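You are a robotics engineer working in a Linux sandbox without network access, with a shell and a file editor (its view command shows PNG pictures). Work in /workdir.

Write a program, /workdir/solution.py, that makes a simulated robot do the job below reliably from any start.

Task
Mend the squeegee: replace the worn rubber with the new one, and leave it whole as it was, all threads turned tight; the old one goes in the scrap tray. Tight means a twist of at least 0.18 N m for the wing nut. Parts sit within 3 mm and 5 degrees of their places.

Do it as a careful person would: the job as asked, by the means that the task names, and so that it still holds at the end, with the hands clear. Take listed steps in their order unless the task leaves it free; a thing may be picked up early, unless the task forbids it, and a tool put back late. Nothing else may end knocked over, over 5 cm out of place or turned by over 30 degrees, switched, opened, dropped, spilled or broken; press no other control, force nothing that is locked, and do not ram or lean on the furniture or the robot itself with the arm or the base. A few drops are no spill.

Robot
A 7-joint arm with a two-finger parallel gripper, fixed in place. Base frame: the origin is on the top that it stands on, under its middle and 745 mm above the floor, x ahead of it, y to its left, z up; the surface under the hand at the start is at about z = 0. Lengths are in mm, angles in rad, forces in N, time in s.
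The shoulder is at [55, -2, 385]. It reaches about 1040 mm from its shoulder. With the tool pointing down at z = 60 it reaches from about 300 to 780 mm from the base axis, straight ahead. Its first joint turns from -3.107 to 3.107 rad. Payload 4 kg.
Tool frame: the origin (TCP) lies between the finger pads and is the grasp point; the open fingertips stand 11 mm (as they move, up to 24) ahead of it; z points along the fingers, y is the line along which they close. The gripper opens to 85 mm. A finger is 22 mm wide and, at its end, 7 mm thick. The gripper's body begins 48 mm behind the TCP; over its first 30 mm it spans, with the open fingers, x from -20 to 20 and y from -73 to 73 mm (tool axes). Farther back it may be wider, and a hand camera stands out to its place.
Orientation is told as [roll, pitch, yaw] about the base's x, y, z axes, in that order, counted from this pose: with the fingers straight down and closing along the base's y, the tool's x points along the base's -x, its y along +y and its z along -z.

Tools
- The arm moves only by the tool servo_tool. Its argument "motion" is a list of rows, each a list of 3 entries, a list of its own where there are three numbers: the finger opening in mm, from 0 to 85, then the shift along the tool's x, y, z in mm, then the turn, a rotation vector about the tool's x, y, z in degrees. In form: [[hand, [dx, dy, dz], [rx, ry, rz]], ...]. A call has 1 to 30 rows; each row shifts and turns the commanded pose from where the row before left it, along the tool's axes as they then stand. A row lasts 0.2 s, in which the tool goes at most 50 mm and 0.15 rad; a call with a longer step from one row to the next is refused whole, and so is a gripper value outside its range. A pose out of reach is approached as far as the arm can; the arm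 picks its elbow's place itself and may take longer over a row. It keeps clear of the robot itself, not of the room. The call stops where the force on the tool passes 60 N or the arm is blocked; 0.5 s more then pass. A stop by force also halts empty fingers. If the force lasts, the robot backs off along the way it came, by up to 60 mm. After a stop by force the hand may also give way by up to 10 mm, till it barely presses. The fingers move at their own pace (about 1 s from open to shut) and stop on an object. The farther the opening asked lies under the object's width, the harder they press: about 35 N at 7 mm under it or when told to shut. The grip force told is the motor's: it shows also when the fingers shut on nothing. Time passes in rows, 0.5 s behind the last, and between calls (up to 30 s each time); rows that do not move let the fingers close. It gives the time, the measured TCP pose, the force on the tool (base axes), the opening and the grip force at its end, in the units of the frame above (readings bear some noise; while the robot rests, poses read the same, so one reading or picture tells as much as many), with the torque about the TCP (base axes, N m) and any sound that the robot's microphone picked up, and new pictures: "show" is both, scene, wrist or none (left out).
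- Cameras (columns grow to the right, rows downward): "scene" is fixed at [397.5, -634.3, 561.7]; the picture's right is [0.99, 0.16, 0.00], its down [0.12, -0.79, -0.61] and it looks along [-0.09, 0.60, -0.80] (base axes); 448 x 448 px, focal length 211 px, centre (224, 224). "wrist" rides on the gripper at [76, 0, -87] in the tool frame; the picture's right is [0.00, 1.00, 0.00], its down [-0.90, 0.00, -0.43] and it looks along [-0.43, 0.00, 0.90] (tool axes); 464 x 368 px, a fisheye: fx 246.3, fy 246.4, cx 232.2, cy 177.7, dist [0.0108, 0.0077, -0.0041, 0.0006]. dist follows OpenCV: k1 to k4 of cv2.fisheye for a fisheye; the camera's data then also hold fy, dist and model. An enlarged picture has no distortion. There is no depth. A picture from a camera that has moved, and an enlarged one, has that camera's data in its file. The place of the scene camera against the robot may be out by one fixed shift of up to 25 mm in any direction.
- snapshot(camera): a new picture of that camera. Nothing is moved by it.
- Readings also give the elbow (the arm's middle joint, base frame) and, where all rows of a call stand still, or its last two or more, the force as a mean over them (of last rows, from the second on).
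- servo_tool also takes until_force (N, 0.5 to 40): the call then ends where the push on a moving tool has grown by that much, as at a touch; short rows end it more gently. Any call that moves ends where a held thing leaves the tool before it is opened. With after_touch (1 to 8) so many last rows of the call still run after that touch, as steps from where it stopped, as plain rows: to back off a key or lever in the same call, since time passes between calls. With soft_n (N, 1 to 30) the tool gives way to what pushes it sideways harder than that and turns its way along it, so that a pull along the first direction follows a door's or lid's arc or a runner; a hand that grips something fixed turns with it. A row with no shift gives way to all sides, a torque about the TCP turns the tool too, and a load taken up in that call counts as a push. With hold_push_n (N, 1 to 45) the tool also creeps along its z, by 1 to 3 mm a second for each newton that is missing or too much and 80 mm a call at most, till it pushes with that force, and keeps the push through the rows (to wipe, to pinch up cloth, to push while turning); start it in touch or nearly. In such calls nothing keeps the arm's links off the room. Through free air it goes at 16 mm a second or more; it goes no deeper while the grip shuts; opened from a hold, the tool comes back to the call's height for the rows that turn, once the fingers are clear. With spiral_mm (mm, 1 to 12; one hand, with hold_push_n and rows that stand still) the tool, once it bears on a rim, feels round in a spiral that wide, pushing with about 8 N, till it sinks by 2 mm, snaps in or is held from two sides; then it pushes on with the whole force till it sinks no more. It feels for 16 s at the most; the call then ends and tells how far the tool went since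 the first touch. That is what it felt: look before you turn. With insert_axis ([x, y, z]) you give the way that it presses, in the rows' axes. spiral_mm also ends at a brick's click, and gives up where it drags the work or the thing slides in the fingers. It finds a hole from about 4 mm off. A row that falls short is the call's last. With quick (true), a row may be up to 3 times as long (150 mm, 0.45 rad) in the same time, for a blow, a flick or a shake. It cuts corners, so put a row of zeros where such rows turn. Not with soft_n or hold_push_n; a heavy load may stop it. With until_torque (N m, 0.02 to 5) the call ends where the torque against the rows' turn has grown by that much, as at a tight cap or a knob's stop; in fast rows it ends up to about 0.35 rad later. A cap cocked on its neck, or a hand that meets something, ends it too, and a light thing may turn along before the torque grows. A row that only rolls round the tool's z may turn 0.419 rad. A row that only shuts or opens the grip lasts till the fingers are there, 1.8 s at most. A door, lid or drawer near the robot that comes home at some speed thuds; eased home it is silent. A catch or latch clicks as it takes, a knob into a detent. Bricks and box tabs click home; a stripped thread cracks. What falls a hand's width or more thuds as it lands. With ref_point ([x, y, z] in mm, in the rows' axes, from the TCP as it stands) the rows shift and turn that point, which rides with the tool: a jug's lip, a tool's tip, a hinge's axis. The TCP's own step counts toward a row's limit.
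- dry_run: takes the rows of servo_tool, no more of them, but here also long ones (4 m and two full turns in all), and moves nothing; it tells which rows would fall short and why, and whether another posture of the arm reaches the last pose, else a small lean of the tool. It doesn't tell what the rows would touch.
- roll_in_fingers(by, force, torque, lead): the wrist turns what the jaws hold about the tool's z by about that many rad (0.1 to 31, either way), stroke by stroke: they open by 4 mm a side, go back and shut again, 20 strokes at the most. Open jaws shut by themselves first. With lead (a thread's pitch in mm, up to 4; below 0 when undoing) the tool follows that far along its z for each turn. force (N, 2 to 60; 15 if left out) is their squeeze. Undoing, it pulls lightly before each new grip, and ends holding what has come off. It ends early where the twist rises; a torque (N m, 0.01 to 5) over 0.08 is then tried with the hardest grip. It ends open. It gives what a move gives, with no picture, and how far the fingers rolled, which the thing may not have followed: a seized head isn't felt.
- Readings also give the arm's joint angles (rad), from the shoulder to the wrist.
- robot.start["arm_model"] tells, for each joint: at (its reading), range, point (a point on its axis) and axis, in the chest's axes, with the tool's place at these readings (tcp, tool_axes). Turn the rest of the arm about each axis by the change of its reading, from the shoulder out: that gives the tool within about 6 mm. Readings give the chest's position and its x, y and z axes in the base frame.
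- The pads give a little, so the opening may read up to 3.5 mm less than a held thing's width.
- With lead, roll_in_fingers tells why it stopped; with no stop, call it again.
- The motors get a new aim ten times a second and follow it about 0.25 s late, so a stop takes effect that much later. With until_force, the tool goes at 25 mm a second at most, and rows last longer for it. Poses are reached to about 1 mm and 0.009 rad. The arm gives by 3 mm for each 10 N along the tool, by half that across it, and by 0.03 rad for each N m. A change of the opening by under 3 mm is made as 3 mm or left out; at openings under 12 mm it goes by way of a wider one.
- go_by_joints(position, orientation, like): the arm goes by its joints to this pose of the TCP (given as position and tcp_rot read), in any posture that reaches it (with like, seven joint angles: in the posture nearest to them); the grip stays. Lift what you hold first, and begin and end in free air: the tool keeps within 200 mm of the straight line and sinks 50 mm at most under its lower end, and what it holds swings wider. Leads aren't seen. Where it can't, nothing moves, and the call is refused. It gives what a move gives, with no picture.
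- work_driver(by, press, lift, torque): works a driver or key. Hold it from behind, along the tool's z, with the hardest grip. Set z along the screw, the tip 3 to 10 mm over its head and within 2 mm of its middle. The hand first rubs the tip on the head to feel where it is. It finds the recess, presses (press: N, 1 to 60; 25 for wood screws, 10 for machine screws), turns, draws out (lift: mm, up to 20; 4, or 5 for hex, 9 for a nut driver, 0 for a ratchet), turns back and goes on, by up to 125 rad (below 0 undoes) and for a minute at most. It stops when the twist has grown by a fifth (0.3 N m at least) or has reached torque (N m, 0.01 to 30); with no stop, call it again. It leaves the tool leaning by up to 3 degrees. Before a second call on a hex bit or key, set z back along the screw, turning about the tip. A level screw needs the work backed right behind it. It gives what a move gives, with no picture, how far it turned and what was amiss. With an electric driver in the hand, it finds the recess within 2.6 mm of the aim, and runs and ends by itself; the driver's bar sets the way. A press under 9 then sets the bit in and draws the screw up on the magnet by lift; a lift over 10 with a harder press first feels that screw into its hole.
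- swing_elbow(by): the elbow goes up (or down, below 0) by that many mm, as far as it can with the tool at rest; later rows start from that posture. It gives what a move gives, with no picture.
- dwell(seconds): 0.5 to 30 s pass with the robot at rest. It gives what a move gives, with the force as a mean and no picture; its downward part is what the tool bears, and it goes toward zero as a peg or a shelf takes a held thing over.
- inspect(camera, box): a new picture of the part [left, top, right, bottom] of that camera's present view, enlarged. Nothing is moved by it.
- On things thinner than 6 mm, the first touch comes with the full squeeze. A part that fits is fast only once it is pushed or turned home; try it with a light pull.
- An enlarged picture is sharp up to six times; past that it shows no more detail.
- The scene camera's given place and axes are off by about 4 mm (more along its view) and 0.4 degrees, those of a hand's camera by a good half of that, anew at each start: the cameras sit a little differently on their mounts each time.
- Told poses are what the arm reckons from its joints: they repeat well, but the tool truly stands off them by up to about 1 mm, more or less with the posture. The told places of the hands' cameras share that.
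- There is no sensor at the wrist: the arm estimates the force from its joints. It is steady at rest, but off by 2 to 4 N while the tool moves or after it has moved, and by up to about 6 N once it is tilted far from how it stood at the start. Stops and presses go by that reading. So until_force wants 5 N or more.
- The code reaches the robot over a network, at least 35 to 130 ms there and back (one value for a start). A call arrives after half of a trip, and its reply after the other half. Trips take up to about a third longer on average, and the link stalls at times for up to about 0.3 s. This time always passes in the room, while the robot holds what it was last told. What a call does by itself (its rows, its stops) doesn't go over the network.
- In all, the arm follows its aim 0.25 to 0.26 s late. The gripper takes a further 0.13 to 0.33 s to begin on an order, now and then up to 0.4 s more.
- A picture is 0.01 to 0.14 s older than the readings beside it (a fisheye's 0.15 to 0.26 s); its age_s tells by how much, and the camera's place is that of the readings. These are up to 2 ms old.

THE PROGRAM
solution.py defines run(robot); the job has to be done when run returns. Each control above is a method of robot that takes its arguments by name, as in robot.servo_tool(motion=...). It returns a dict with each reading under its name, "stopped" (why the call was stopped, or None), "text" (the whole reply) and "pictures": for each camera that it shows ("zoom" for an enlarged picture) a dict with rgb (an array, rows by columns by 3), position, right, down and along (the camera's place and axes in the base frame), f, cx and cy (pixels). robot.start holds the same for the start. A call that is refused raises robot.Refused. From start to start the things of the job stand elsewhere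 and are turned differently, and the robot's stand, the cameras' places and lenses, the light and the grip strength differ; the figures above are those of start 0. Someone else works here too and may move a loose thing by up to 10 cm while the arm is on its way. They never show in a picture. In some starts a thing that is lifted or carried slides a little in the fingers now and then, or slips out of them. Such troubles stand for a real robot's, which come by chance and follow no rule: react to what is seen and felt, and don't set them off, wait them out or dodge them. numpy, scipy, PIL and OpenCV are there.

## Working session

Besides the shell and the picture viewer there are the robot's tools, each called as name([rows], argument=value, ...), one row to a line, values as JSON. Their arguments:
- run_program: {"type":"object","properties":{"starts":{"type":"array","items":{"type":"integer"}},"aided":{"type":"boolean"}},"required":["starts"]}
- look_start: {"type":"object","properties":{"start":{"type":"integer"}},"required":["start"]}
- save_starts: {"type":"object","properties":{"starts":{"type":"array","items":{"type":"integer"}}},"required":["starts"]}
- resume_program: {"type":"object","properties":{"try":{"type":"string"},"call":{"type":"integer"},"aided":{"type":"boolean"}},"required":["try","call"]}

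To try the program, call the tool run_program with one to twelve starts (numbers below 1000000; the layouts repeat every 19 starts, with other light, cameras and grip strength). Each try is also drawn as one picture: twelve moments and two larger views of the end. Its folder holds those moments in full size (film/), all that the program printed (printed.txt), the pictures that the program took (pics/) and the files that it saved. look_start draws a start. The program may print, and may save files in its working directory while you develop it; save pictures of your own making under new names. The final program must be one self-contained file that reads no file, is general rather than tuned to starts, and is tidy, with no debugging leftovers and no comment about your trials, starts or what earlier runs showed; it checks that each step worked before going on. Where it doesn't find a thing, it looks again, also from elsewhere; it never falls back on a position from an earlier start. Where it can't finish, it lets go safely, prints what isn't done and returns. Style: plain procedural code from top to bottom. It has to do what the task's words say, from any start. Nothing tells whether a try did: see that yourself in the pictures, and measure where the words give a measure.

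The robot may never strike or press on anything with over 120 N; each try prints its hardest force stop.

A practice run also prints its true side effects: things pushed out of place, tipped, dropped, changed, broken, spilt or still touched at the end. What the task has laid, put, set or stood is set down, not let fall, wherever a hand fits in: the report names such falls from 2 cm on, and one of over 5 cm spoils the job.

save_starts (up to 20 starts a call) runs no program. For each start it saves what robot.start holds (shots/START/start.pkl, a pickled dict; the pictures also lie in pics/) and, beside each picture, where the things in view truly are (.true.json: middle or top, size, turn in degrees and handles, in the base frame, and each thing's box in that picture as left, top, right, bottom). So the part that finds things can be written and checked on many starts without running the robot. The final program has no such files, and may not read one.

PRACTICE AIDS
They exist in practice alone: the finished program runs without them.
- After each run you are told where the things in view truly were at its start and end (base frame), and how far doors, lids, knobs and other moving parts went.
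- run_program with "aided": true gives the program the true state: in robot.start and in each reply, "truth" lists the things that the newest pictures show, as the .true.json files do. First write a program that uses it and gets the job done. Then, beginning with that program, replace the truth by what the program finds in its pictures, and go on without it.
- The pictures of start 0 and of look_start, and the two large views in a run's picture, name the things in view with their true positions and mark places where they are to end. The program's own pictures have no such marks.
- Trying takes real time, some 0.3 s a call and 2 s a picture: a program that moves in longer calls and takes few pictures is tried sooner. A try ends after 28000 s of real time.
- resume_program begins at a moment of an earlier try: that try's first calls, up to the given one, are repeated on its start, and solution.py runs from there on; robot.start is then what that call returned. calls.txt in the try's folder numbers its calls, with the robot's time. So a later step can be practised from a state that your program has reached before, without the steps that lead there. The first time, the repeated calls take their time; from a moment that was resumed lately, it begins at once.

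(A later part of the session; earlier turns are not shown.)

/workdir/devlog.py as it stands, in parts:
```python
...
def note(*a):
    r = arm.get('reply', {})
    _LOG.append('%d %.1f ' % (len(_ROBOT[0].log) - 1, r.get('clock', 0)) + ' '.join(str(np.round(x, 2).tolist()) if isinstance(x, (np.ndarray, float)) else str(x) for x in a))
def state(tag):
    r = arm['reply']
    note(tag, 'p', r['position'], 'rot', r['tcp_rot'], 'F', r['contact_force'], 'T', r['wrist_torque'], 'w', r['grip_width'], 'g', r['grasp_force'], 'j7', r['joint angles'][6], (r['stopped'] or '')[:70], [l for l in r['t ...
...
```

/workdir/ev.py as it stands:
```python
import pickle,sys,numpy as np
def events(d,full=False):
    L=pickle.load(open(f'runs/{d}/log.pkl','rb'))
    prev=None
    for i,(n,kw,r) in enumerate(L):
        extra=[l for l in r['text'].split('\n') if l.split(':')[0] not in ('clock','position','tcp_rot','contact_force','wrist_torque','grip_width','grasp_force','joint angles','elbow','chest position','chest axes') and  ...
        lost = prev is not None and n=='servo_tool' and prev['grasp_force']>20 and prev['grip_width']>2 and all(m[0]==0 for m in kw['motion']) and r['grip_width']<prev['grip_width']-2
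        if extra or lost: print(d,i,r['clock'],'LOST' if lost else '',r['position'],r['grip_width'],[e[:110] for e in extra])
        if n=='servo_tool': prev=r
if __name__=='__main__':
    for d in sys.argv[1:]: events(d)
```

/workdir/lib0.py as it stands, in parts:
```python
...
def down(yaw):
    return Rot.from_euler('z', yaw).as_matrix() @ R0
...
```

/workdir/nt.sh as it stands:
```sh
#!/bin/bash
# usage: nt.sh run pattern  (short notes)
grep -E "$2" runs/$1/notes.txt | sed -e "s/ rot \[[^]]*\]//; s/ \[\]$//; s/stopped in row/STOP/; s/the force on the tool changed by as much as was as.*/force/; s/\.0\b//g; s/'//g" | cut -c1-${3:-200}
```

View /workdir/tmp/b.png

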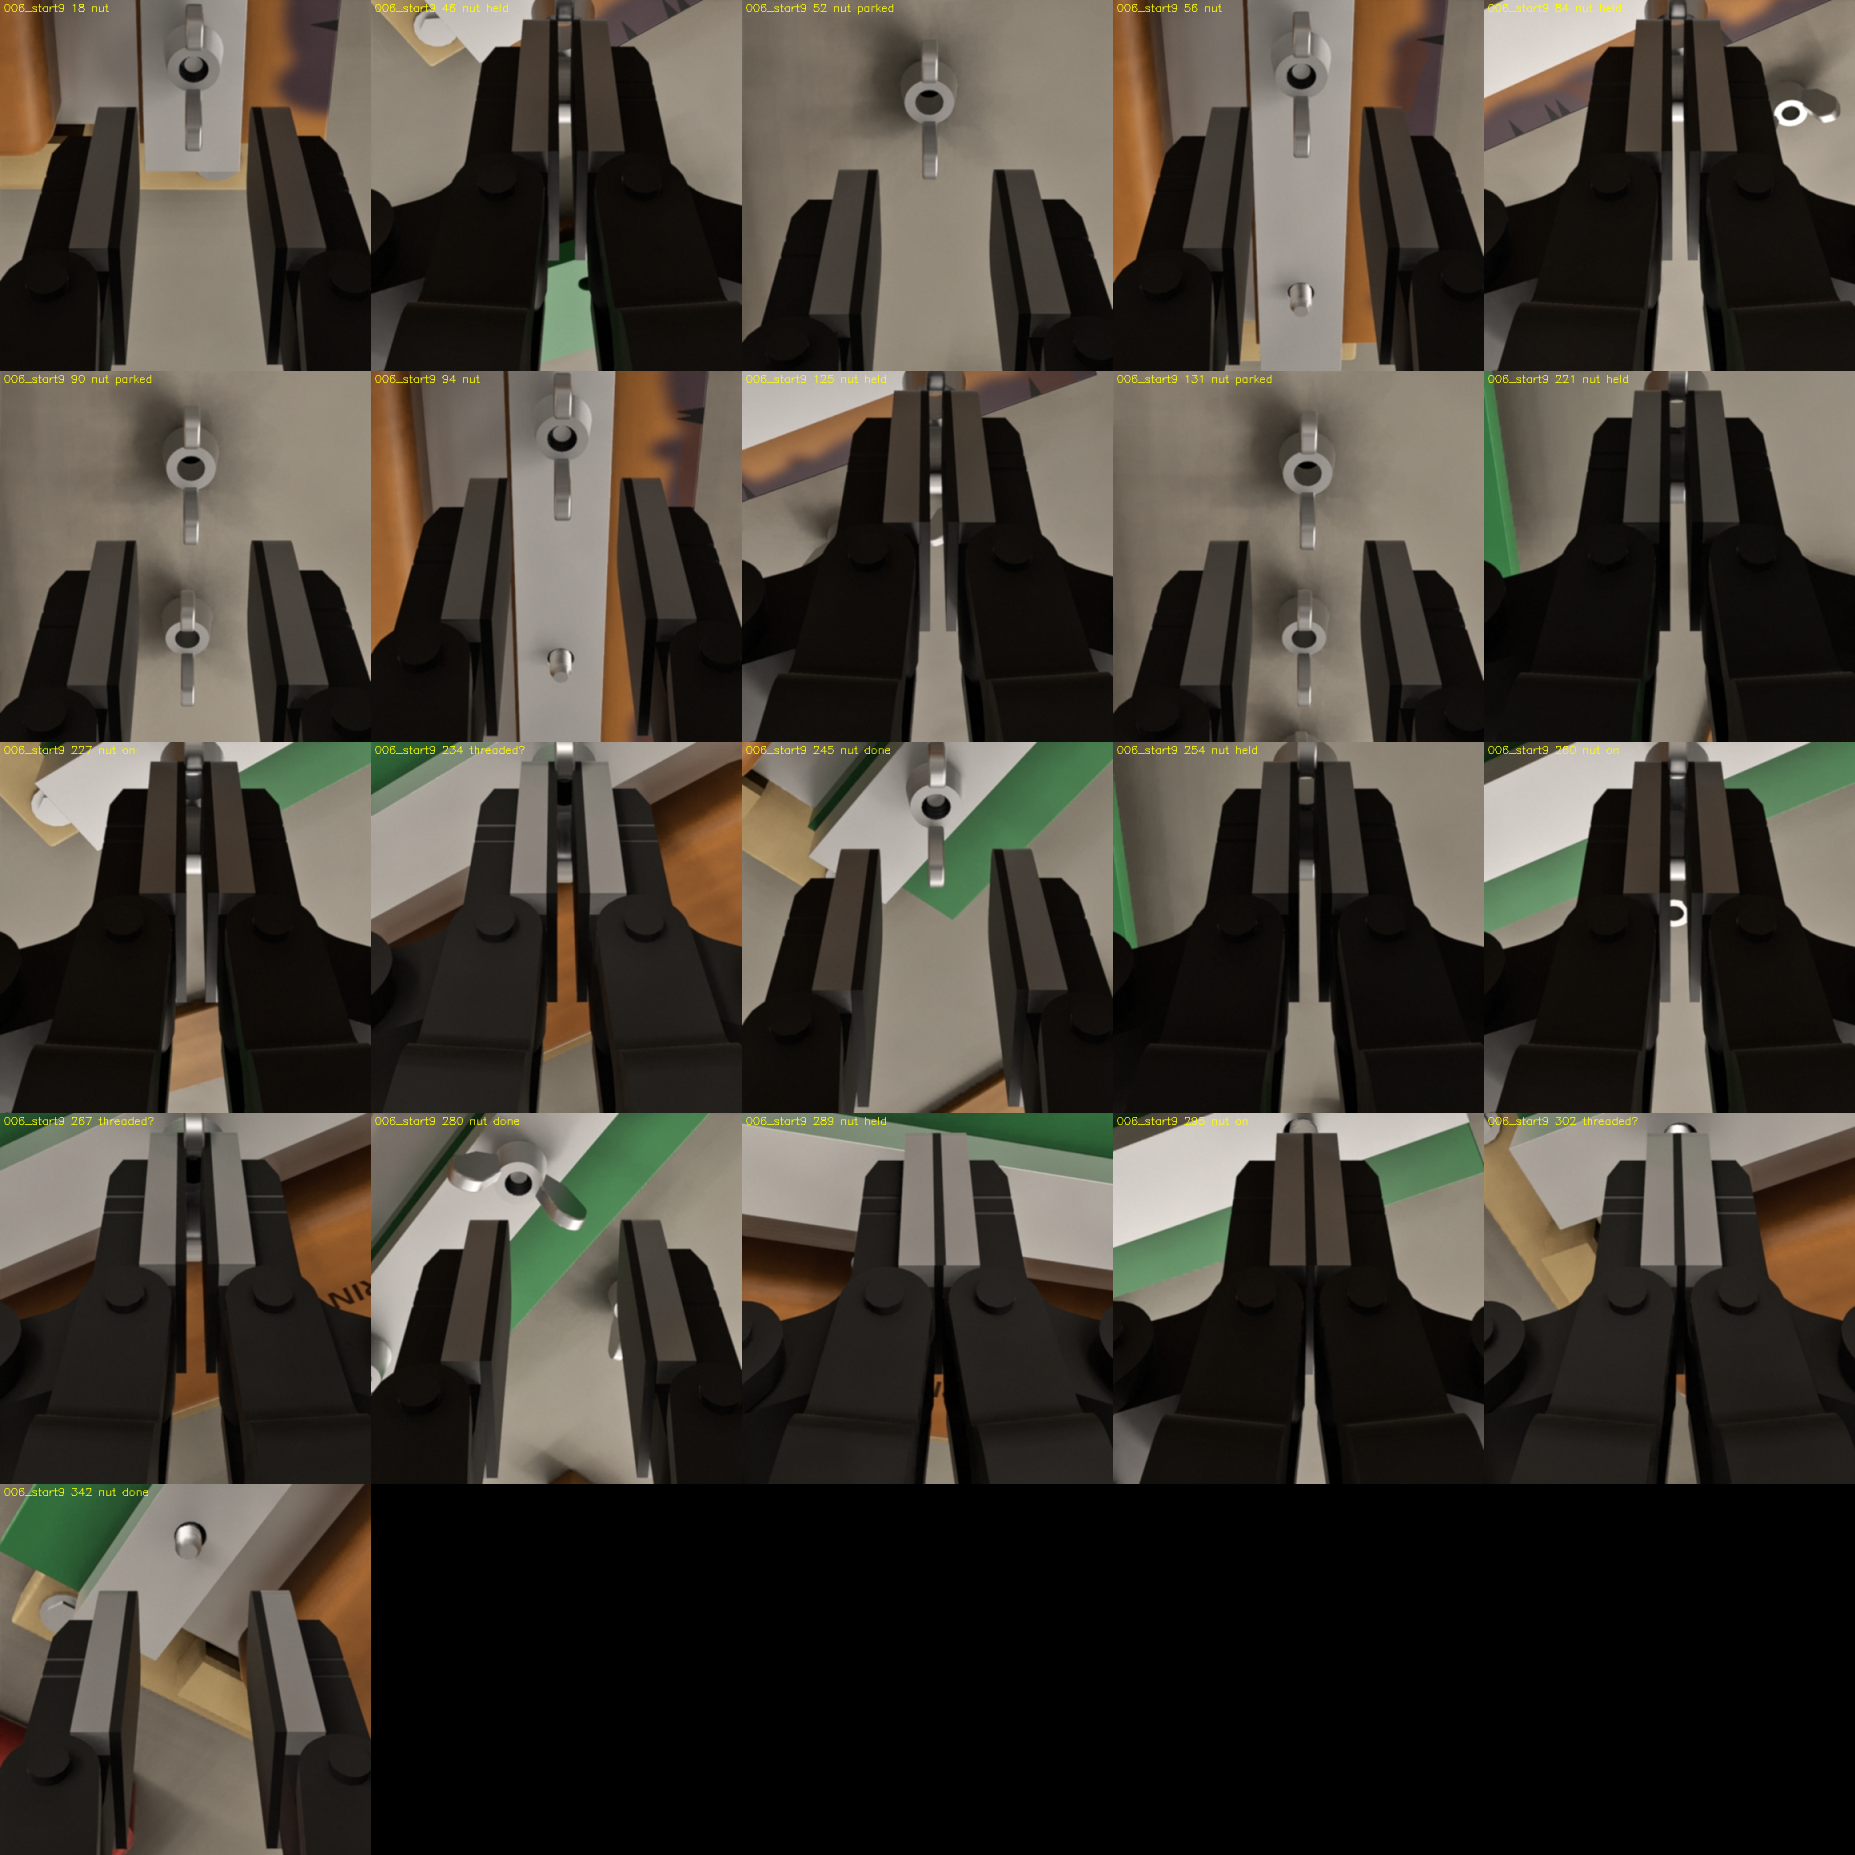

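View /workdir/tmp/a.png

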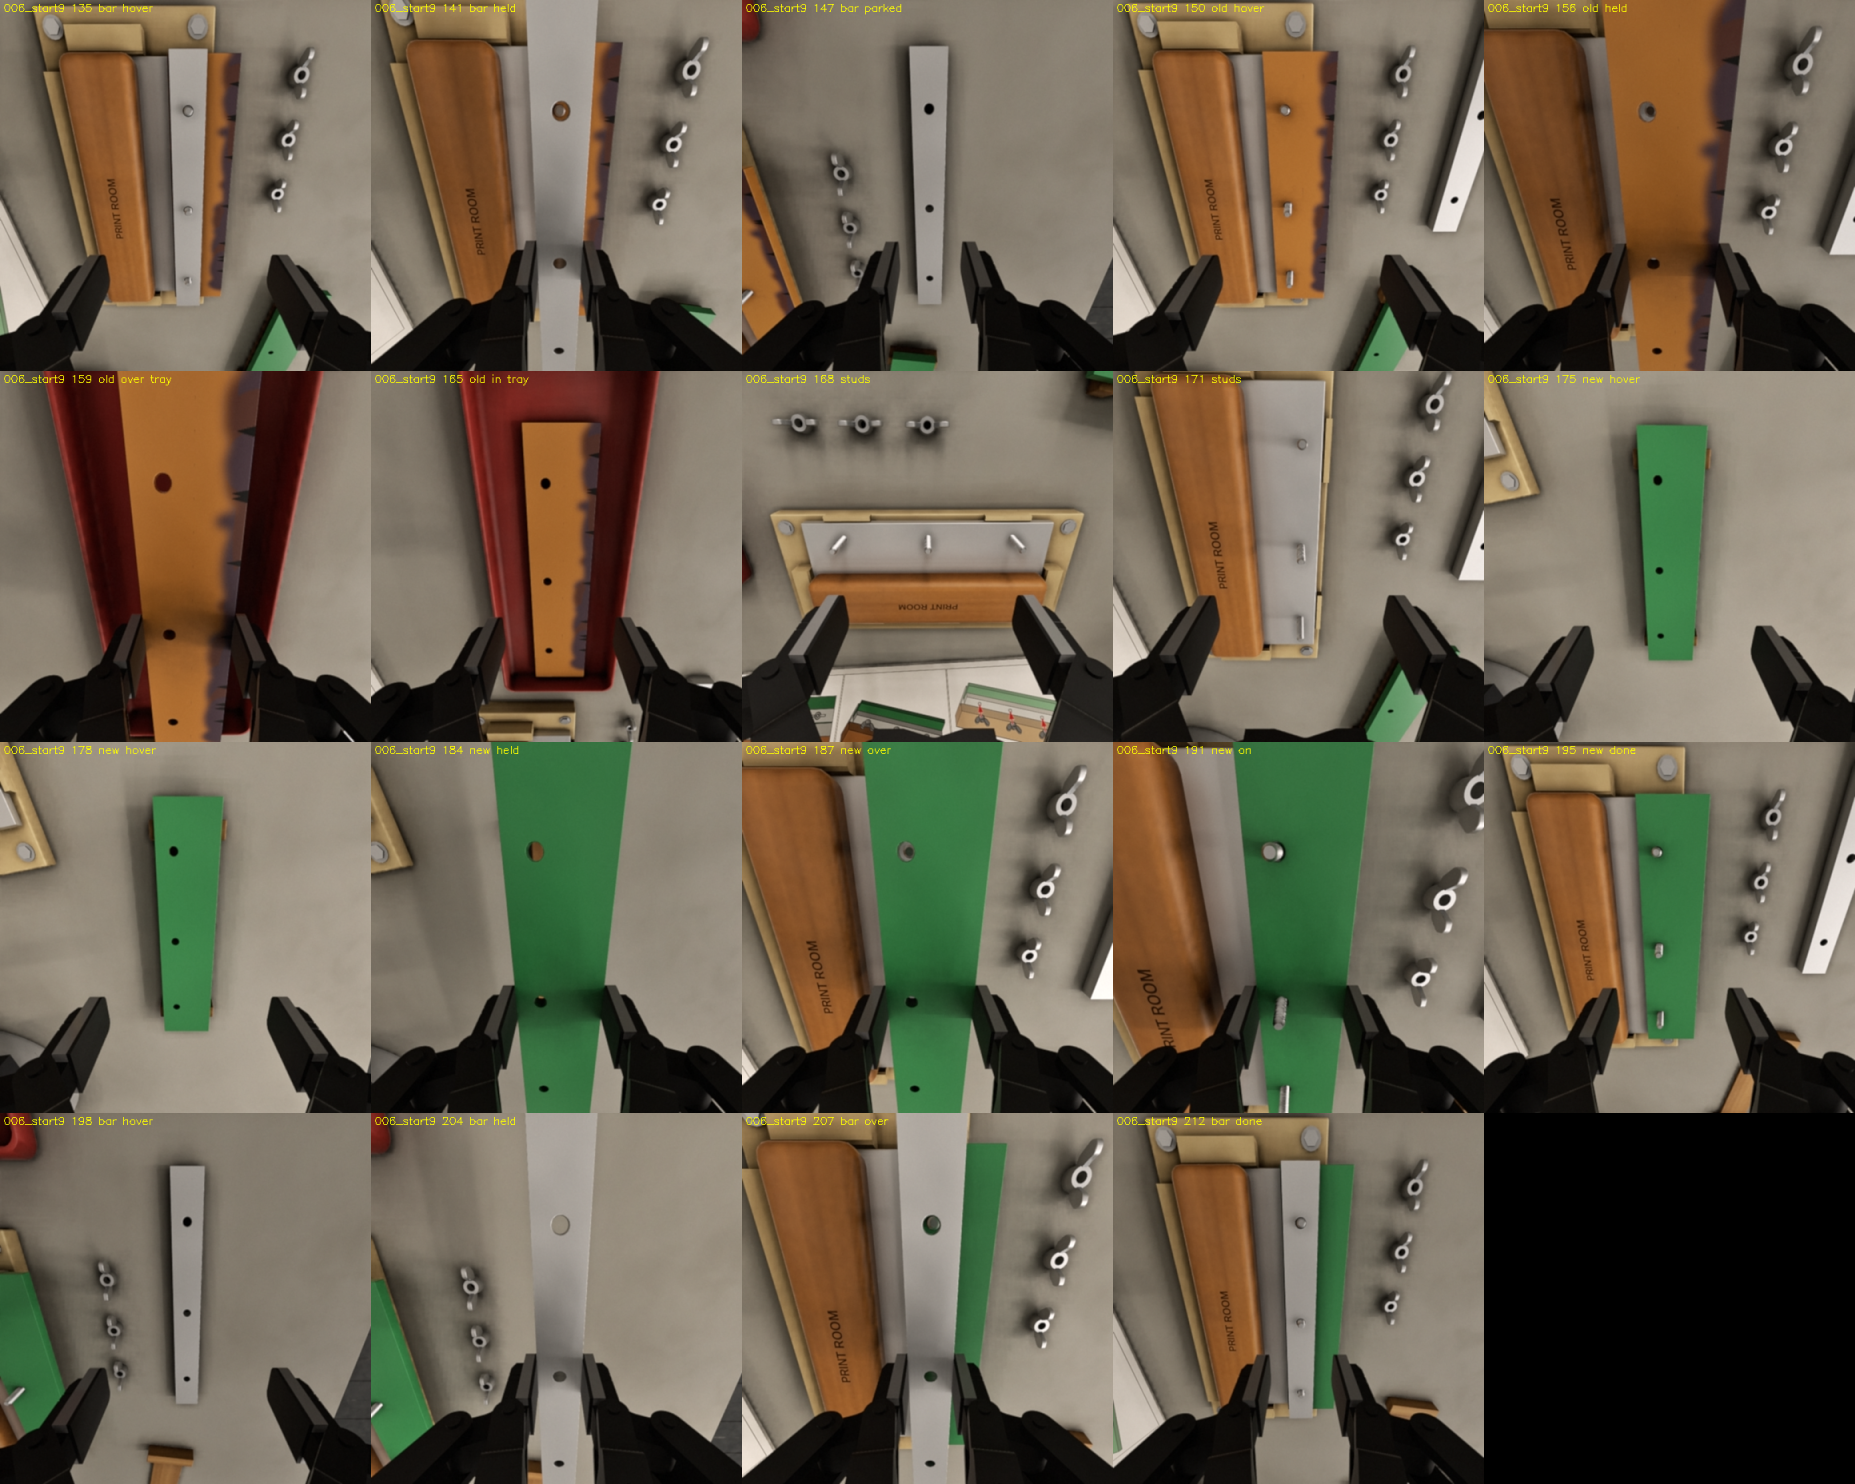

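```bash
cd /workdir && for r in 006_start1 006_start13; do echo == $r; ./nt.sh $r 'tighten|more|opened|regrip' 150 | tail -24; done; python3 ev.py 006_start0 006_start3 006_start8 | cut -c1-220 | head -20; ls runs/006_start8; cat runs/006_start8/printed.txt | head
```

```text
== 006_start1
266 635.6 tighten p [460.2, 215.3, 79.4] F [-1.9, -1.7, 0.8] T [0.28, -0.24, -0.09] w 3.6 g 27.8 j7 0.58 STOP 7: the torque grew by the amount asked; 
267 636.8 opened p [460.2, 215.3, 79.4] F [-1.7, -1.8, 0.8] T [0.29, -0.22, -0.11] w 20 g 0.1 j7 0.58 
298 727.7 regrip p [534.7, 214.9, 79.3] F [0.8, -1.6, 3] T [0.07, 0.16, 0.03] w 3.6 g 27.6 j7 1.17 
299 732.5 tighten p [534.9, 214.8, 78.7] F [0, -0.2, -0.6] T [0.06, -0.13, -0.14] w 3.6 g 27.7 j7 -1.16 
300 738 regrip p [534.6, 215.3, 79.2] F [-0.3, 0.2, 3.1] T [0.02, -0.04, -0.08] w 3.6 g 28 j7 1.17 
301 744.4 tighten p [535.1, 214.4, 78.7] F [0.7, -0.8, -0.8] T [0.01, 0.04, -0.01] w 3.6 g 28 j7 -1.18 
302 749.7 regrip p [535.1, 215.1, 78.8] F [-0.9, -2.7, 0.7] T [0.25, -0.21, 0.02] w 3.6 g 28.3 j7 1.16 
303 754.5 tighten p [534.9, 214.6, 78.4] F [-0.2, -1.7, 2.4] T [0.45, -0.1, -0.02] w 3.6 g 27.4 j7 -0.89 STOP 20: the torque grew by the amount asked;
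304 755.4 more p [534.9, 214.6, 78.4] F [-0.4, -2.8, 2.6] T [0.81, -0.06, 0.33] w 4 g 27.5 j7 -0.91 
305 756.2 more p [534.9, 214.5, 78.4] F [-0.8, -2.8, 0.8] T [0.26, -0.16, 0.37] w 4 g 28.2 j7 -0.94 
306 757 more p [534.8, 214.3, 78.4] F [-1.4, -2.9, 2.3] T [0.36, 0.04, 0.38] w 4 g 28.3 j7 -0.97 
307 757.8 more p [534.8, 214.1, 78.4] F [-1.4, -3.1, 1.8] T [0.42, -0.06, 0.36] w 4 g 28.4 j7 -1 
308 758.7 more p [534.8, 214.2, 78.4] F [-1.6, -4.4, 0.6] T [0.15, -0.29, 0.46] w 4 g 28.3 j7 -1.03 
309 759.5 more p [534.8, 214.2, 78.4] F [-1, -4.2, 1.3] T [0.39, 0.19, 0.45] w 4 g 27.9 j7 -1.07 
310 760.3 more p [534.7, 214.2, 78.4] F [-1.8, -4, 1.3] T [0.23, 0.12, 0.37] w 4 g 28.2 j7 -1.1 
311 761.2 more p [534.8, 214.2, 78.4] F [-1.7, -5, 1.6] T [0.43, -0.01, 0.48] w 4 g 28.5 j7 -1.12 
312 762 more p [534.8, 214.2, 78.4] F [-0.3, -3.5, 1.4] T [0.19, 0.05, 0.58] w 4.4 g 28 j7 -1.15 
313 762.8 more p [534.7, 214.2, 78.4] F [0.2, -3.7, 1.8] T [0.14, 0.16, 0.56] w 4.4 g 28.8 j7 -1.19 
314 763.6 more p [534.6, 214.2, 78.4] F [-0.8, -3.4, 1.3] T [0.07, 0.15, 0.38] w 4 g 28.1 j7 -1.22 
315 764.4 more p [534.7, 214.3, 78.4] F [-2.3, -3.5, 2.1] T [-0.04, -0.13, 0.56] w 4.8 g 29.2 j7 -1.25 
316 765.2 more p [534.6, 214.2, 78.4] F [-1.5, -3, -0.1] T [0.05, -0.17, 0.61] w 4.8 g 29.6 j7 -1.27 
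317 766 more p [534.6, 214.3, 78.4] F [-1.2, -3, 0.9] T [0.37, -0.03, 0.58] w 5.6 g 29.9 j7 -1.3 
318 766.9 more p [534.6, 214.3, 78.4] F [-0.3, -2.2, 0.3] T [0.37, 0.07, 0.55] w 6 g 30.1 j7 -1.33 
319 768.5 opened p [534.8, 214.7, 78.6] F [-0.3, -2, -0.1] T [0.33, -0.08, -0.02] w 20 g 0.1 j7 -1.35 
== 006_start13
277 663.5 tighten p [459.9, -235, 79.2] F [-0.7, -0.3, -0.4] T [0.02, -0.31, 0.07] w 3.5 g 31.6 j7 -0.99 
278 668.8 regrip p [459.9, -234.9, 79.3] F [-0.4, 0.1, -0.9] T [0.01, -0.2, 0.02] w 3.5 g 31.8 j7 1.19 
279 674.4 tighten p [460, -234.5, 78.9] F [-0.2, 0.1, -0.6] T [0.14, -0.27, -0.03] w 3.5 g 31.9 j7 -0.98 
280 679.6 regrip p [459.9, -234.8, 78.5] F [-1.2, 1, -0.6] T [-0.24, -0.29, 0.11] w 3.5 g 31.5 j7 1.2 
281 684.2 tighten p [459.9, -235.4, 78.3] F [-0.7, -0.1, -1.3] T [-0.31, -0.1, -0.1] w 3.5 g 31.9 j7 -0.73 STOP 21: the torque grew by the amount aske
282 685.4 opened p [459.9, -235.4, 78.3] F [-0.9, 0.3, -0.7] T [-0.19, -0.26, 0.08] w 19.8 g 0.2 j7 -0.72 
313 773.5 regrip p [535.4, -235, 82.7] F [-1.7, -0.3, 8.4] T [0.04, -0.11, 0.02] w 0 g 26 j7 1.25 
314 776.2 tighten p [534.8, -235.5, 82.7] F [0.4, -0.9, 0.3] T [0.13, 0.03, 0.08] w 0 g 26.8 j7 0.69 STOP 6: the held thing left the tool; the command
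315 777 more p [534.8, -235.3, 82.7] F [-0.3, 0.9, -1.2] T [-0.16, 0, 0.03] w 0 g 27.3 j7 0.66 
316 777.7 more p [534.7, -235.3, 82.7] F [0.1, 0.4, -1.3] T [0.02, 0.02, -0.07] w 0 g 27 j7 0.63 
317 778.5 more p [534.7, -235.3, 82.7] F [0.7, -0.8, -1.2] T [0.12, 0.07, -0.01] w 0 g 27.3 j7 0.6 
318 779.3 more p [534.9, -235.1, 82.7] F [-0.2, -0.4, 0] T [-0.02, -0.1, -0.04] w 0 g 27.1 j7 0.57 
319 780.1 more p [534.7, -235.4, 82.7] F [0.5, -0.2, -1.3] T [0.03, 0.04, -0.04] w 0 g 26.6 j7 0.55 
320 780.9 more p [534.7, -235.5, 82.7] F [0.2, -0.9, -0.3] T [0.13, 0.03, -0.06] w 0 g 26.6 j7 0.51 
321 781.6 more p [535.3, -234.5, 82.6] F [-1.5, -0.2, -0.7] T [-0.05, -0.26, -0.01] w 0 g 27.1 j7 0.48 
322 782.4 more p [535.3, -234.5, 82.5] F [-0.5, -1.3, -0.2] T [0.21, -0.19, -0.02] w 0 g 26.3 j7 0.45 
323 783.2 more p [535.3, -234.6, 82.6] F [-0.3, -1.1, -1] T [0.17, -0.05, 0.02] w 0 g 27 j7 0.42 
324 784 more p [535.3, -234.7, 82.6] F [-0.6, -0.8, -1.2] T [0.14, -0.24, 0] w 0 g 27.4 j7 0.39 
325 784.8 more p [535.3, -234.6, 82.6] F [-0.7, -0.4, -1.3] T [0.06, -0.36, -0.03] w 0 g 26.8 j7 0.36 
326 785.6 more p [535.1, -234.9, 82.5] F [0.3, -0.6, -0.6] T [0.08, -0.16, 0.01] w 0 g 26.8 j7 0.34 
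327 786.4 more p [535.2, -234.6, 82.5] F [-0.5, 0.2, -0.7] T [-0.03, -0.22, 0.01] w 0 g 26.7 j7 0.3 
328 787.2 more p [535.2, -234.7, 82.6] F [0.9, -1.1, -1.3] T [0.08, 0.02, 0.01] w 0 g 26.9 j7 0.28 
329 788 more p [535.1, -235, 82.5] F [0.3, -0.3, -1.4] T [0.03, 0.01, 0.03] w 0 g 26.7 j7 0.25 
330 793.6 opened p [535.1, -235.3, 83.2] F [0.5, -1.1, -0.3] T [0.19, 0.02, -0.05] w 17.9 g 0.1 j7 0.25 
006_start0 201 434.3 LOST [429.3, -395.8, 84.7] 0.0 ['stopped in row 5: the held thing left the tool; the commanded pose is now the measured one']
006_start0 278 634.3  [365.9, -238.2, 88.5] 0.0 ['stopped in row 13: the held thing left the tool; the commanded pose is now the measured one']
006_start0 283 655.0  [366.6, -238.6, 88.5] 0.0 ['stopped in row 4: the held thing left the tool; the commanded pose is now the measured one']
006_start3 181 414.4 LOST [470.3, -146.3, 95.1] 30.8 ['stopped in row 24: the held thing left the tool; the commanded pose is now the measured one']
006_start3 215 446.3  [470.6, -241.2, 70.0] 0.0 ['stopped in row 3: the held thing left the tool; the commanded pose is now the measured one']
006_start3 237 513.8  [384.6, -134.4, 75.8] 0.0 ['stopped in row 3: the held thing left the tool; the commanded pose is now the measured one']
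006_start8 145 398.9 LOST [491.2, 246.6, 88.1] 40.8 []
006_start8 148 399.5  [490.2, 246.3, 87.1] 19.2 ['stopped in row 1: the held thing left the tool; the commanded pose is now the measured one']
006_start8 257 631.5 LOST [438.7, 324.0, 103.8] 0.0 ['stopped in row 5: the held thing left the tool; the commanded pose is now the measured one']
006_start8 276 694.3  [489.6, 235.4, 77.8] 0.0 ['stopped in row 15: the held thing left the tool; the commanded pose is now the measured one']
006_start8 277 698.9  [489.8, 235.0, 87.6] 16.0 ['out of reach, approached as far as the arm can: row 10 (row 10: joint 7 at its end (1 is at the shoulder); sho']
006_start8 278 700.4  [489.7, 235.3, 97.7] 16.0 ['out of reach, approached as far as the arm can: row 3 (row 3: joint 7 at its end (1 is at the shoulder); short']
006_start8 316 819.3  [418.8, 237.5, 95.5] 0.0 ['stopped in row 13: the held thing left the tool; the commanded pose is now the measured one']
006_start8 317 823.7  [419.1, 236.6, 104.4] 16.0 ['out of reach, approached as far as the arm can: row 9 (row 9: joint 7 at its end (1 is at the shoulder); short']
006_start8 318 824.8  [418.6, 236.6, 114.0] 16.0 ['out of reach, approached as far as the arm can: row 3 (row 3: joint 7 at its end (1 is at the shoulder); short']
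006_start8 319 826.5  [418.0, 237.6, 124.4] 16.0 ['out of reach, approached as far as the arm can: row 3 (row 3: joint 7 at its end (1 is at the shoulder); short']
006_start8 320 827.6  [418.0, 236.4, 134.0] 16.0 ['out of reach, approached as far as the arm can: row 3 (row 3: joint 7 at its end (1 is at the shoulder); short']
006_start8 321 829.6  [417.5, 235.9, 143.8] 16.0 ['out of reach, approached as far as the arm can: row 3 (row 3: joint 7 at its end (1 is at the shoulder); short']
calls.txt
film
film.png
log.pkl
notes.txt
pics
printed.txt
solution.py
```

```bash
cd /workdir && mkdir -p old && cp motion.py aided.py old/ && cat > p1.py <<'E'
import math

import cv2
import numpy as np
from scipy.optimize import least_squares
from scipy.spatial.transform import Rotation

UP = np.array([0.0, 0.0, 1.0])
FINGERS_DOWN = np.diag([-1.0, 1.0, -1.0])
STILL = [0.0, 0.0, 0.0]
arm = {}


def wrap(angle):
    return (angle + math.pi) % (2 * math.pi) - math.pi


def rot(vector):
    return Rotation.from_rotvec(vector).as_matrix()


def rotvec(R):
    return Rotation.from_matrix(R).as_rotvec()


def pose(p, R):
    T = np.eye(4)
    T[:3, :3], T[:3, 3] = R, p
    return T


def shift(x, y, z):
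    return pose([x, y, z], np.eye(3))


def turn(x, y, z):
    return pose(STILL, rot([x, y, z]))


def flat(p, yaw):
    return pose(p, rot(yaw * UP))


def upright(p, yaw):
    """Tool pose with the fingers straight down."""
    return pose(p, rot(yaw * UP) @ FINGERS_DOWN)


def raised(T, dz):
    return shift(0, 0, dz) @ T


def apply(T, points):
    return np.asarray(points, float) @ T[:3, :3].T + T[:3, 3]


def yaw_of(T):
    return math.atan2(T[1, 0], T[0, 0])


def tilt_of(T):
    return math.acos(min(1.0, abs(T[2, 2])))


def here():
    reply = arm["reply"]
    return pose(reply["position"], Rotation.from_euler("xyz", reply["tcp_rot"]).as_matrix() @ FINGERS_DOWN)


def tip_length(opening):
    """How far the fingertips stand ahead of the TCP."""
    return float(np.interp(opening, [0, 24, 35, 50, 60, 72, 85], [24.0, 24.0, 23.0, 20.9, 18.9, 15.5, 10.8]))


def lean_and_yaw(T):
    axis = np.cross(-UP, T[:3, 2])
    lean = axis / max(np.linalg.norm(axis), 1e-9) * math.acos(np.clip(-T[2, 2], -1, 1))
    return lean, yaw_of(rot(-lean) @ T[:3, :3] @ FINGERS_DOWN)


def wrist_centre(T):
    return T[:3, 3] - arm["hand_length"] * T[:3, 2] - arm["shoulder"]


def bearing(T):
    return math.atan2(*wrist_centre(T)[1::-1])


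def wrist_roll(T):
    """About the angle that the last joint has at this pose."""
    return wrap(lean_and_yaw(T)[1] - bearing(T) - math.pi)


def present_roll():
    joint = arm["reply"]["joint angles"][6]
    return joint + wrap(wrist_roll(here()) - joint)


def begin(robot):
    start = robot.start
    model = start["arm_model"]
    arm.update(robot=robot, reply=start, hand=min(start["grip_width"], 85.0), mount=np.eye(4))
    arm["shoulder"] = np.array([*model["point"][0][:2], model["point"][1][2]]) + start["chest position"]
    arm["hand_length"] = float(np.linalg.norm(np.subtract(model["point"][5], model["tcp"])))


def run_rows(rows, **options):
    """Runs any number of rows; gives the reason of a stop, or None."""
    for i in range(0, len(rows), 30):
        arm["reply"] = arm["robot"].servo_tool(motion=rows[i:i + 30], show="none", **options)
        arm["hand"] = rows[i:i + 30][-1][0]
        if arm["reply"]["stopped"]:
            return arm["reply"]["stopped"]
    return None


def follow(poses, hand=None, **options):
    """Goes through the poses. Rows count from the measured pose, which takes out the arm's present error."""
    rows, last = [], here()
    for T in poses:
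        step = np.linalg.inv(last) @ T
        along, about = np.round(step[:3, 3], 1), np.round(np.degrees(rotvec(step[:3, :3])), 1)
        rows.append([float(arm["hand"] if hand is None else hand), along.tolist(), about.tolist()])
        last = last @ pose(along, rot(np.radians(about)))
    return run_rows(rows, **options)


def line(A, B, step):
    about = rotvec(A[:3, :3].T @ B[:3, :3])
    n = max(1, math.ceil(max(np.linalg.norm(B[:3, 3] - A[:3, 3]) / step, np.linalg.norm(about) / 0.14)))
    return [pose(A[:3, 3] + (B[:3, 3] - A[:3, 3]) * k / n, A[:3, :3] @ rot(about * k / n)) for k in range(1, n + 1)]


def move(T, hand=None, step=30.0, **options):
    return follow(line(here(), T, step), hand, **options)


def grip(hand):
    run_rows([[float(hand), STILL, STILL]])
    return arm["reply"]["grip_width"]


def roll_rows(angle, rise, hand, pace=0.4):
    """Rows that turn the hand about its own axis, counter-clockwise from above, and draw it back by rise."""
    n = max(1, math.ceil(abs(angle) / pace))
    turns = np.diff(np.round(np.linspace(0, -math.degrees(angle), n + 1), 1))
    shifts = np.diff(np.round(np.linspace(0, -rise, n + 1), 1))
    return [[float(hand), [0.0, 0.0, round(float(s), 1)], [0.0, 0.0, round(float(t), 1)]] for s, t in zip(shifts, turns)]


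def route(A, B, step):
    """Poses from A to B that go round the arm's base and keep the last joint within its range."""
    (lean_a, yaw_a), (lean_b, _) = lean_and_yaw(A), lean_and_yaw(B)
    roll_a, roll_b = present_roll(), wrist_roll(B)
    if abs(roll_b) > 2.95 and abs(roll_b - roll_a) > math.pi:
        roll_b -= math.copysign(2 * math.pi, roll_b)
    spin = wrap(bearing(B) - bearing(A)) + roll_b - roll_a
    a, b, centre = A[:3, 3], B[:3, 3], arm["shoulder"][:2]
    n = max(1, math.ceil(max(1.2 * np.linalg.norm(b - a) / step, (abs(spin) + np.linalg.norm(lean_b - lean_a)) / 0.135)))
    nearest = min(300.0, np.linalg.norm(a[:2] - centre), np.linalg.norm(b[:2] - centre))
    poses = []
    for part in np.arange(1, n + 1) / n:
        p = a + (b - a) * part
        p[:2] = centre + (p[:2] - centre) * max(1.0, nearest / max(np.linalg.norm(p[:2] - centre), 1.0))
        goal = pose(p, rot(lean_a + (lean_b - lean_a) * part) @ upright(STILL, yaw_a + spin * part)[:3, :3])
        poses += line(poses[-1] if poses else A, goal, 1.1 * step)
    return poses


def travel(T, hand=None, height=0.0, step=40.0):
    """Up, across and down to the pose."""
    A = here()
    z = max(A[2, 3], T[2, 3], height)
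    high_a, high_b = raised(A, z - A[2, 3]), raised(T, z - T[2, 3])
    poses = line(A, high_a, step) if z > A[2, 3] + 1 else []
    poses += route(high_a, high_b, step) + line(high_b, T, step)
    return follow(poses, hand)


def easy_yaw(p, yaw, roll=0.0):
    """Of the two upright poses along this line, the one with the last joint nearer to roll."""
    return min((upright(p, yaw + k * math.pi) for k in (0, 1)), key=lambda T: abs(wrap(wrist_roll(T) - roll)))

E
cat > x1.py <<'E'

def truth(r, name):
    return [x for x in r['truth'] if x['name'] == name]

def look(tag, box=None):
    r = arm['robot'].inspect(camera='wrist', box=box) if box else arm['robot'].snapshot(camera='wrist')
    note('look', tag, [(x['name'], x.get('centre'), x['yaw'], x.get('tilt')) for x in r['truth'] if x['name'] in ('wing nut',)])
    return r

def stroke(angle, pace=0.4, **kw):
    rows = [[42.0, STILL, STILL]] + roll_rows(-angle, 0, 42) + [[42.0, STILL, STILL], [0.0, STILL, STILL]]
    return run_rows(rows + roll_rows(angle, angle / 2 / math.pi, 0, pace), **kw)

def run(robot):
    begin(robot)
    s = robot.start
    num = int(_os.getcwd().split('start')[-1])
    bar, = truth(s, 'clamp bar')
    psi = math.radians(bar['yaw'])
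    F = flat([bar['centre'][0], bar['centre'][1], 0], psi)
    at = lambda x, y, z: apply(F, [x, y, z])
    travel(easy_yaw(at(0, 0, 320), psi + math.pi / 2), 85)
    look('overview'); look('overview', [32, 0, 432, 300])
    T = min((upright(at(0, 0, 120), psi + k * math.pi / 2) for k in range(4)), key=lambda T: abs(wrist_roll(T) - 2.2))
    for k in range(4):
        if k == 0: travel(T)
        else: run_rows(roll_rows(-1.5, 0, 85))
        state('calib')
        look('calib', [92, 45, 372, 325])
        if num == 0: look('side', [193, 140, 271, 218])
    T = easy_yaw(at(75, 0, 81), psi)
    if num == 0:
        for yaw in (0, math.pi / 2):
            V = easy_yaw(at(75, 0, 54), psi + yaw) @ turn(0, -0.6, 0) @ shift(0, 0, -75)
            travel(V, height=150); look('side', [193, 160, 271, 238])
    travel(raised(T, 35), 42, height=130)
    look('nut', [182, 150, 282, 250])
    move(raised(T, 8)); state('above'); move(T); state('down'); grip(0); state('nut grip')
    first = math.pi / 2 - present_roll()
    run_rows(roll_rows(first, first / 2 / math.pi, 0)); state('first')
    done = first
    while done < 6.4 * 2 * math.pi:
        stroke(math.pi); done += math.pi; state('stroke')
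    look('nut free', [193, 175, 271, 253])
    move(raised(here(), 10), step=10); state('lifted')
    look('nut held', [193, 175, 271, 253])
    R = here()
    S = upright(at(75, 0, 87), lean_and_yaw(R)[1])
    for dx, dy in ((0, 0), (1, 0), (2, 0), (3, 0), (-2, 0), (0, 1), (0, 2), (0, 0)):
        P = S @ shift(dx, dy, 0)
        move(raised(P, 11)); move(raised(P, 7)); e = apply(np.linalg.inv(S), here()[:3, 3])
        move(raised(P, -4), step=1, until_force=6); state('probe %s %s %s %s' % (dx, dy, np.round(e, 1), np.round(apply(np.linalg.inv(S), here()[:3, 3]), 1)))
        move(raised(here(), 8))
        look('nut probed', [193, 175, 271, 253])
    P = S @ shift(3, 0, 0)
    move(raised(P, 11)); move(raised(P, 5))
    run_rows([[0.0, STILL, STILL]] * 3, hold_push_n=6, spiral_mm=4); state('spiral %s' % np.round(apply(np.linalg.inv(S), here()[:3, 3]), 1)); note(arm['reply']['text'].split('\n')[:2], arm['reply']['text'][-400:].split('\n')[-2:])
    move(raised(here(), 10)); look('nut probed', [193, 175, 271, 253])
    for k in range(4):
        D = easy_yaw(at(60, -130, 92), psi + 0.7 * k)
        if k == 3: D = raised(D, -35) @ turn(0.7, 0, 0)
        travel(D, step=25); look('nut held', [193, 175, 271, 253])
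        grip(20)
        travel(easy_yaw(at(60, -130, 200), psi + math.pi / 2), 85); r = look('dropped', [92, 30, 372, 310])
        n = min(truth(r, 'wing nut'), key=lambda n: n['centre'][2])
        note('landed', n['centre'], np.round(apply(np.linalg.inv(F), n['centre'])), n['yaw'], n['tilt'])
        for yaw in (0.3, math.pi / 2):
            P = easy_yaw([n['centre'][0], n['centre'][1], 36], math.radians(n['yaw']) + yaw)
            travel(raised(P, 45), 60); look('dropped near', [182, 140, 282, 240])
        if n['tilt'] > 10: break
        P = easy_yaw([n['centre'][0], n['centre'][1], 36], math.radians(n['yaw']))
        travel(raised(P, 15), 16); move(P, step=8); grip(0); state('nut grip')
E
cat p1.py x1.py devlog.py > solution.py; python3 -c "import solution"
```

```text
(no output)
```

run_program(starts=[0,1,6,9,13,14], aided=true)

```text
start 0: the program ran to its end; ended at 199 s after 95 calls; force stops 0; side effects: none; picture: runs/007_start0/film.png
truly, at the start (base frame, mm): new rubber middle [48.0, -285.0, 14.0], turned -118.0 degrees; clamp bar middle [360.0, -235.0, 39.0], turned 0.0 degrees; wing nut middle [285.0, -235.0, 54.0], turned 0.0 degrees; wing nut middle [360.0, -235.0, 54.0], turned 0.0 degrees; wing nut middle [435.0, -235.0, 54.0], turned 0.0 degrees; worn rubber middle [360.0, -246.0, 29.0], turned 0.0 degrees; scrap top [680.0, -235.0, 4.0], turned 0.0 degrees; wooden rest middle [-1.0, -192.0, 8.0], turned 7.0 degrees; squeegee handle middle [360.0, -200.0, 34.0], turned 0.0 degrees
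truly, at the end (base frame, mm): new rubber middle [48.0, -285.0, 14.0], turned -118.0 degrees; clamp bar middle [360.0, -235.0, 39.0], turned 0.0 degrees; wing nut middle [285.0, -236.0, 54.0], turned 0.0 degrees; wing nut middle [422.0, -385.0, 6.0], turned -156.0 degrees; worn rubber middle [360.0, -246.0, 28.0], turned 0.0 degrees; scrap top [680.0, -235.0, 4.0], turned 0.0 degrees; squeegee handle middle [360.0, -200.0, 34.0], turned 0.0 degrees; scrap tray middle [680.0, -235.0, 13.0], turned 0.0 degrees

start 1: the program ran to its end; ended at 280 s after 126 calls; force stops 0; side effects: sq nut2 is still touched; picture: runs/007_start1/film.png
truly, at the start (base frame, mm): new rubber middle [179.0, 306.0, 21.0], turned 1.0 degrees; clamp bar middle [460.0, 215.0, 39.0], turned 0.0 degrees; wing nut middle [385.0, 215.0, 54.0], turned 0.0 degrees; wing nut middle [460.0, 215.0, 54.0], turned 0.0 degrees; wing nut middle [535.0, 215.0, 54.0], turned 0.0 degrees; worn rubber middle [460.0, 204.0, 29.0], turned 0.0 degrees; scrap top [780.0, 215.0, 4.0], turned 0.0 degrees; squeegee handle middle [460.0, 250.0, 34.0], turned 0.0 degrees; scrap tray middle [780.0, 215.0, 13.0], turned 0.0 degrees
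truly, at the end (base frame, mm): new rubber middle [179.0, 306.0, 21.0], turned 1.0 degrees; clamp bar middle [460.0, 215.0, 39.0], turned 0.0 degrees; wing nut middle [538.0, 94.0, 9.0], turned 119.0 degrees; worn rubber middle [460.0, 204.0, 28.0], turned 0.0 degrees; scrap top [780.0, 215.0, 4.0], turned 0.0 degrees; squeegee handle middle [460.0, 250.0, 34.0], turned 0.0 degrees; scrap tray middle [780.0, 215.0, 13.0], turned 0.0 degrees; leaflet middle [543.0, 459.0, 133.0], turned -2.0 degrees; wooden rest middle [179.0, 306.0, 8.0], turned 1.0 degrees

start 6: the program ran to its end; ended at 227 s after 99 calls; force stops 0; side effects: none; picture: runs/007_start6/film.png
truly, at the start (base frame, mm): new rubber middle [105.0, 243.0, 21.0], turned 4.0 degrees; clamp bar middle [460.0, 215.0, 39.0], turned 0.0 degrees; wing nut middle [385.0, 215.0, 54.0], turned 0.0 degrees; wing nut middle [460.0, 215.0, 54.0], turned 0.0 degrees; wing nut middle [535.0, 215.0, 54.0], turned 0.0 degrees; worn rubber middle [460.0, 204.0, 29.0], turned 0.0 degrees; scrap top [780.0, 215.0, 4.0], turned 0.0 degrees; leaflet middle [417.0, 443.0, 133.0], turned 7.0 degrees; squeegee handle middle [460.0, 250.0, 34.0], turned 0.0 degrees; wooden rest middle [105.0, 243.0, 8.0], turned 4.0 degrees
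truly, at the end (base frame, mm): new rubber middle [105.0, 243.0, 21.0], turned 4.0 degrees; clamp bar middle [460.0, 215.0, 39.0], turned 0.0 degrees; wing nut middle [385.0, 215.0, 54.0], turned 0.0 degrees; wing nut middle [460.0, 215.0, 54.0], turned 0.0 degrees; wing nut middle [531.0, 50.0, 6.0], turned 133.0 degrees; worn rubber middle [460.0, 204.0, 29.0], turned 0.0 degrees; scrap top [780.0, 215.0, 4.0], turned 0.0 degrees; squeegee handle middle [460.0, 251.0, 34.0], turned 0.0 degrees; scrap tray middle [780.0, 215.0, 13.0], turned 0.0 degrees; leaflet middle [417.0, 443.0, 133.0], turned 7.0 degrees

start 9: the program crashed; ended at 187 s after 84 calls; force stops 0; side effects: none; picture: runs/007_start9/film.png
truly, at the start (base frame, mm): new rubber middle [187.0, -309.0, 21.0], turned -10.0 degrees; clamp bar middle [410.0, -185.0, 39.0], turned 0.0 degrees; wing nut middle [335.0, -185.0, 54.0], turned 0.0 degrees; wing nut middle [410.0, -185.0, 54.0], turned 0.0 degrees; wing nut middle [485.0, -185.0, 54.0], turned 0.0 degrees; worn rubber middle [410.0, -196.0, 29.0], turned 0.0 degrees; scrap top [730.0, -185.0, 4.0], turned 0.0 degrees; leaflet middle [447.0, 101.0, 133.0], turned 4.0 degrees; squeegee handle middle [410.0, -150.0, 34.0], turned 0.0 degrees
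truly, at the end (base frame, mm): 
Traceback (most recent call last):
  File "solution.py", line 280, in run
    _run(lr)
    ~~~~^^^^
  File "solution.py", line 248, in run
    n = min(truth(r, 'wing nut'), key=lambda n: n['centre'][2])
ValueError: min() iterable argument is empty

start 13: the program ran to its end; ended at 213 s after 87 calls; force stops 0; side effects: none; picture: runs/007_start13/film.png
truly, at the start (base frame, mm): new rubber middle [142.0, -297.0, 21.0], turned 2.0 degrees; clamp bar middle [460.0, -235.0, 39.0], turned 0.0 degrees; wing nut middle [385.0, -235.0, 54.0], turned 0.0 degrees; wing nut middle [460.0, -235.0, 54.0], turned 0.0 degrees; wing nut middle [535.0, -235.0, 54.0], turned 0.0 degrees; worn rubber middle [460.0, -246.0, 29.0], turned 0.0 degrees; scrap top [780.0, -235.0, 4.0], turned 0.0 degrees; squeegee handle middle [460.0, -200.0, 34.0], turned 0.0 degrees; leaflet middle [593.0, 81.0, 133.0], turned 0.0 degrees; scrap tray middle [780.0, -235.0, 13.0], turned 0.0 degrees
truly, at the end (base frame, mm): new rubber middle [142.0, -297.0, 21.0], turned 2.0 degrees; clamp bar middle [460.0, -235.0, 39.0], turned 0.0 degrees; wing nut middle [385.0, -235.0, 54.0], turned 0.0 degrees; wing nut middle [513.0, -393.0, 6.0], turned -153.0 degrees; worn rubber middle [460.0, -246.0, 29.0], turned 0.0 degrees; scrap top [780.0, -235.0, 4.0], turned 0.0 degrees; squeegee handle middle [459.0, -199.0, 34.0], turned 0.0 degrees; scrap tray middle [780.0, -235.0, 13.0], turned 0.0 degrees; wooden rest middle [142.0, -297.0, 8.0], turned 2.0 degrees

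start 14: the program crashed; ended at 230 s after 107 calls; force stops 0; side effects: none; picture: runs/007_start14/film.png
truly, at the start (base frame, mm): new rubber middle [188.0, -353.0, 5.0], turned 2.0 degrees; clamp bar middle [410.0, -235.0, 39.0], turned 0.0 degrees; wing nut middle [335.0, -235.0, 54.0], turned 0.0 degrees; wing nut middle [410.0, -235.0, 54.0], turned 0.0 degrees; wing nut middle [485.0, -235.0, 54.0], turned 0.0 degrees; worn rubber middle [410.0, -246.0, 29.0], turned 0.0 degrees; scrap top [730.0, -235.0, 4.0], turned 0.0 degrees; squeegee handle middle [410.0, -200.0, 34.0], turned 0.0 degrees; leaflet middle [448.0, 94.0, 133.0], turned -7.0 degrees; scrap tray middle [730.0, -235.0, 13.0], turned 0.0 degrees; wooden rest middle [90.0, -256.0, 8.0], turned 0.0 degrees
truly, at the end (base frame, mm): 
Traceback (most recent call last):
  File "solution.py", line 280, in run
    _run(lr)
    ~~~~^^^^
  File "solution.py", line 248, in run
    n = min(truth(r, 'wing nut'), key=lambda n: n['centre'][2])
ValueError: min() iterable argument is empty
```

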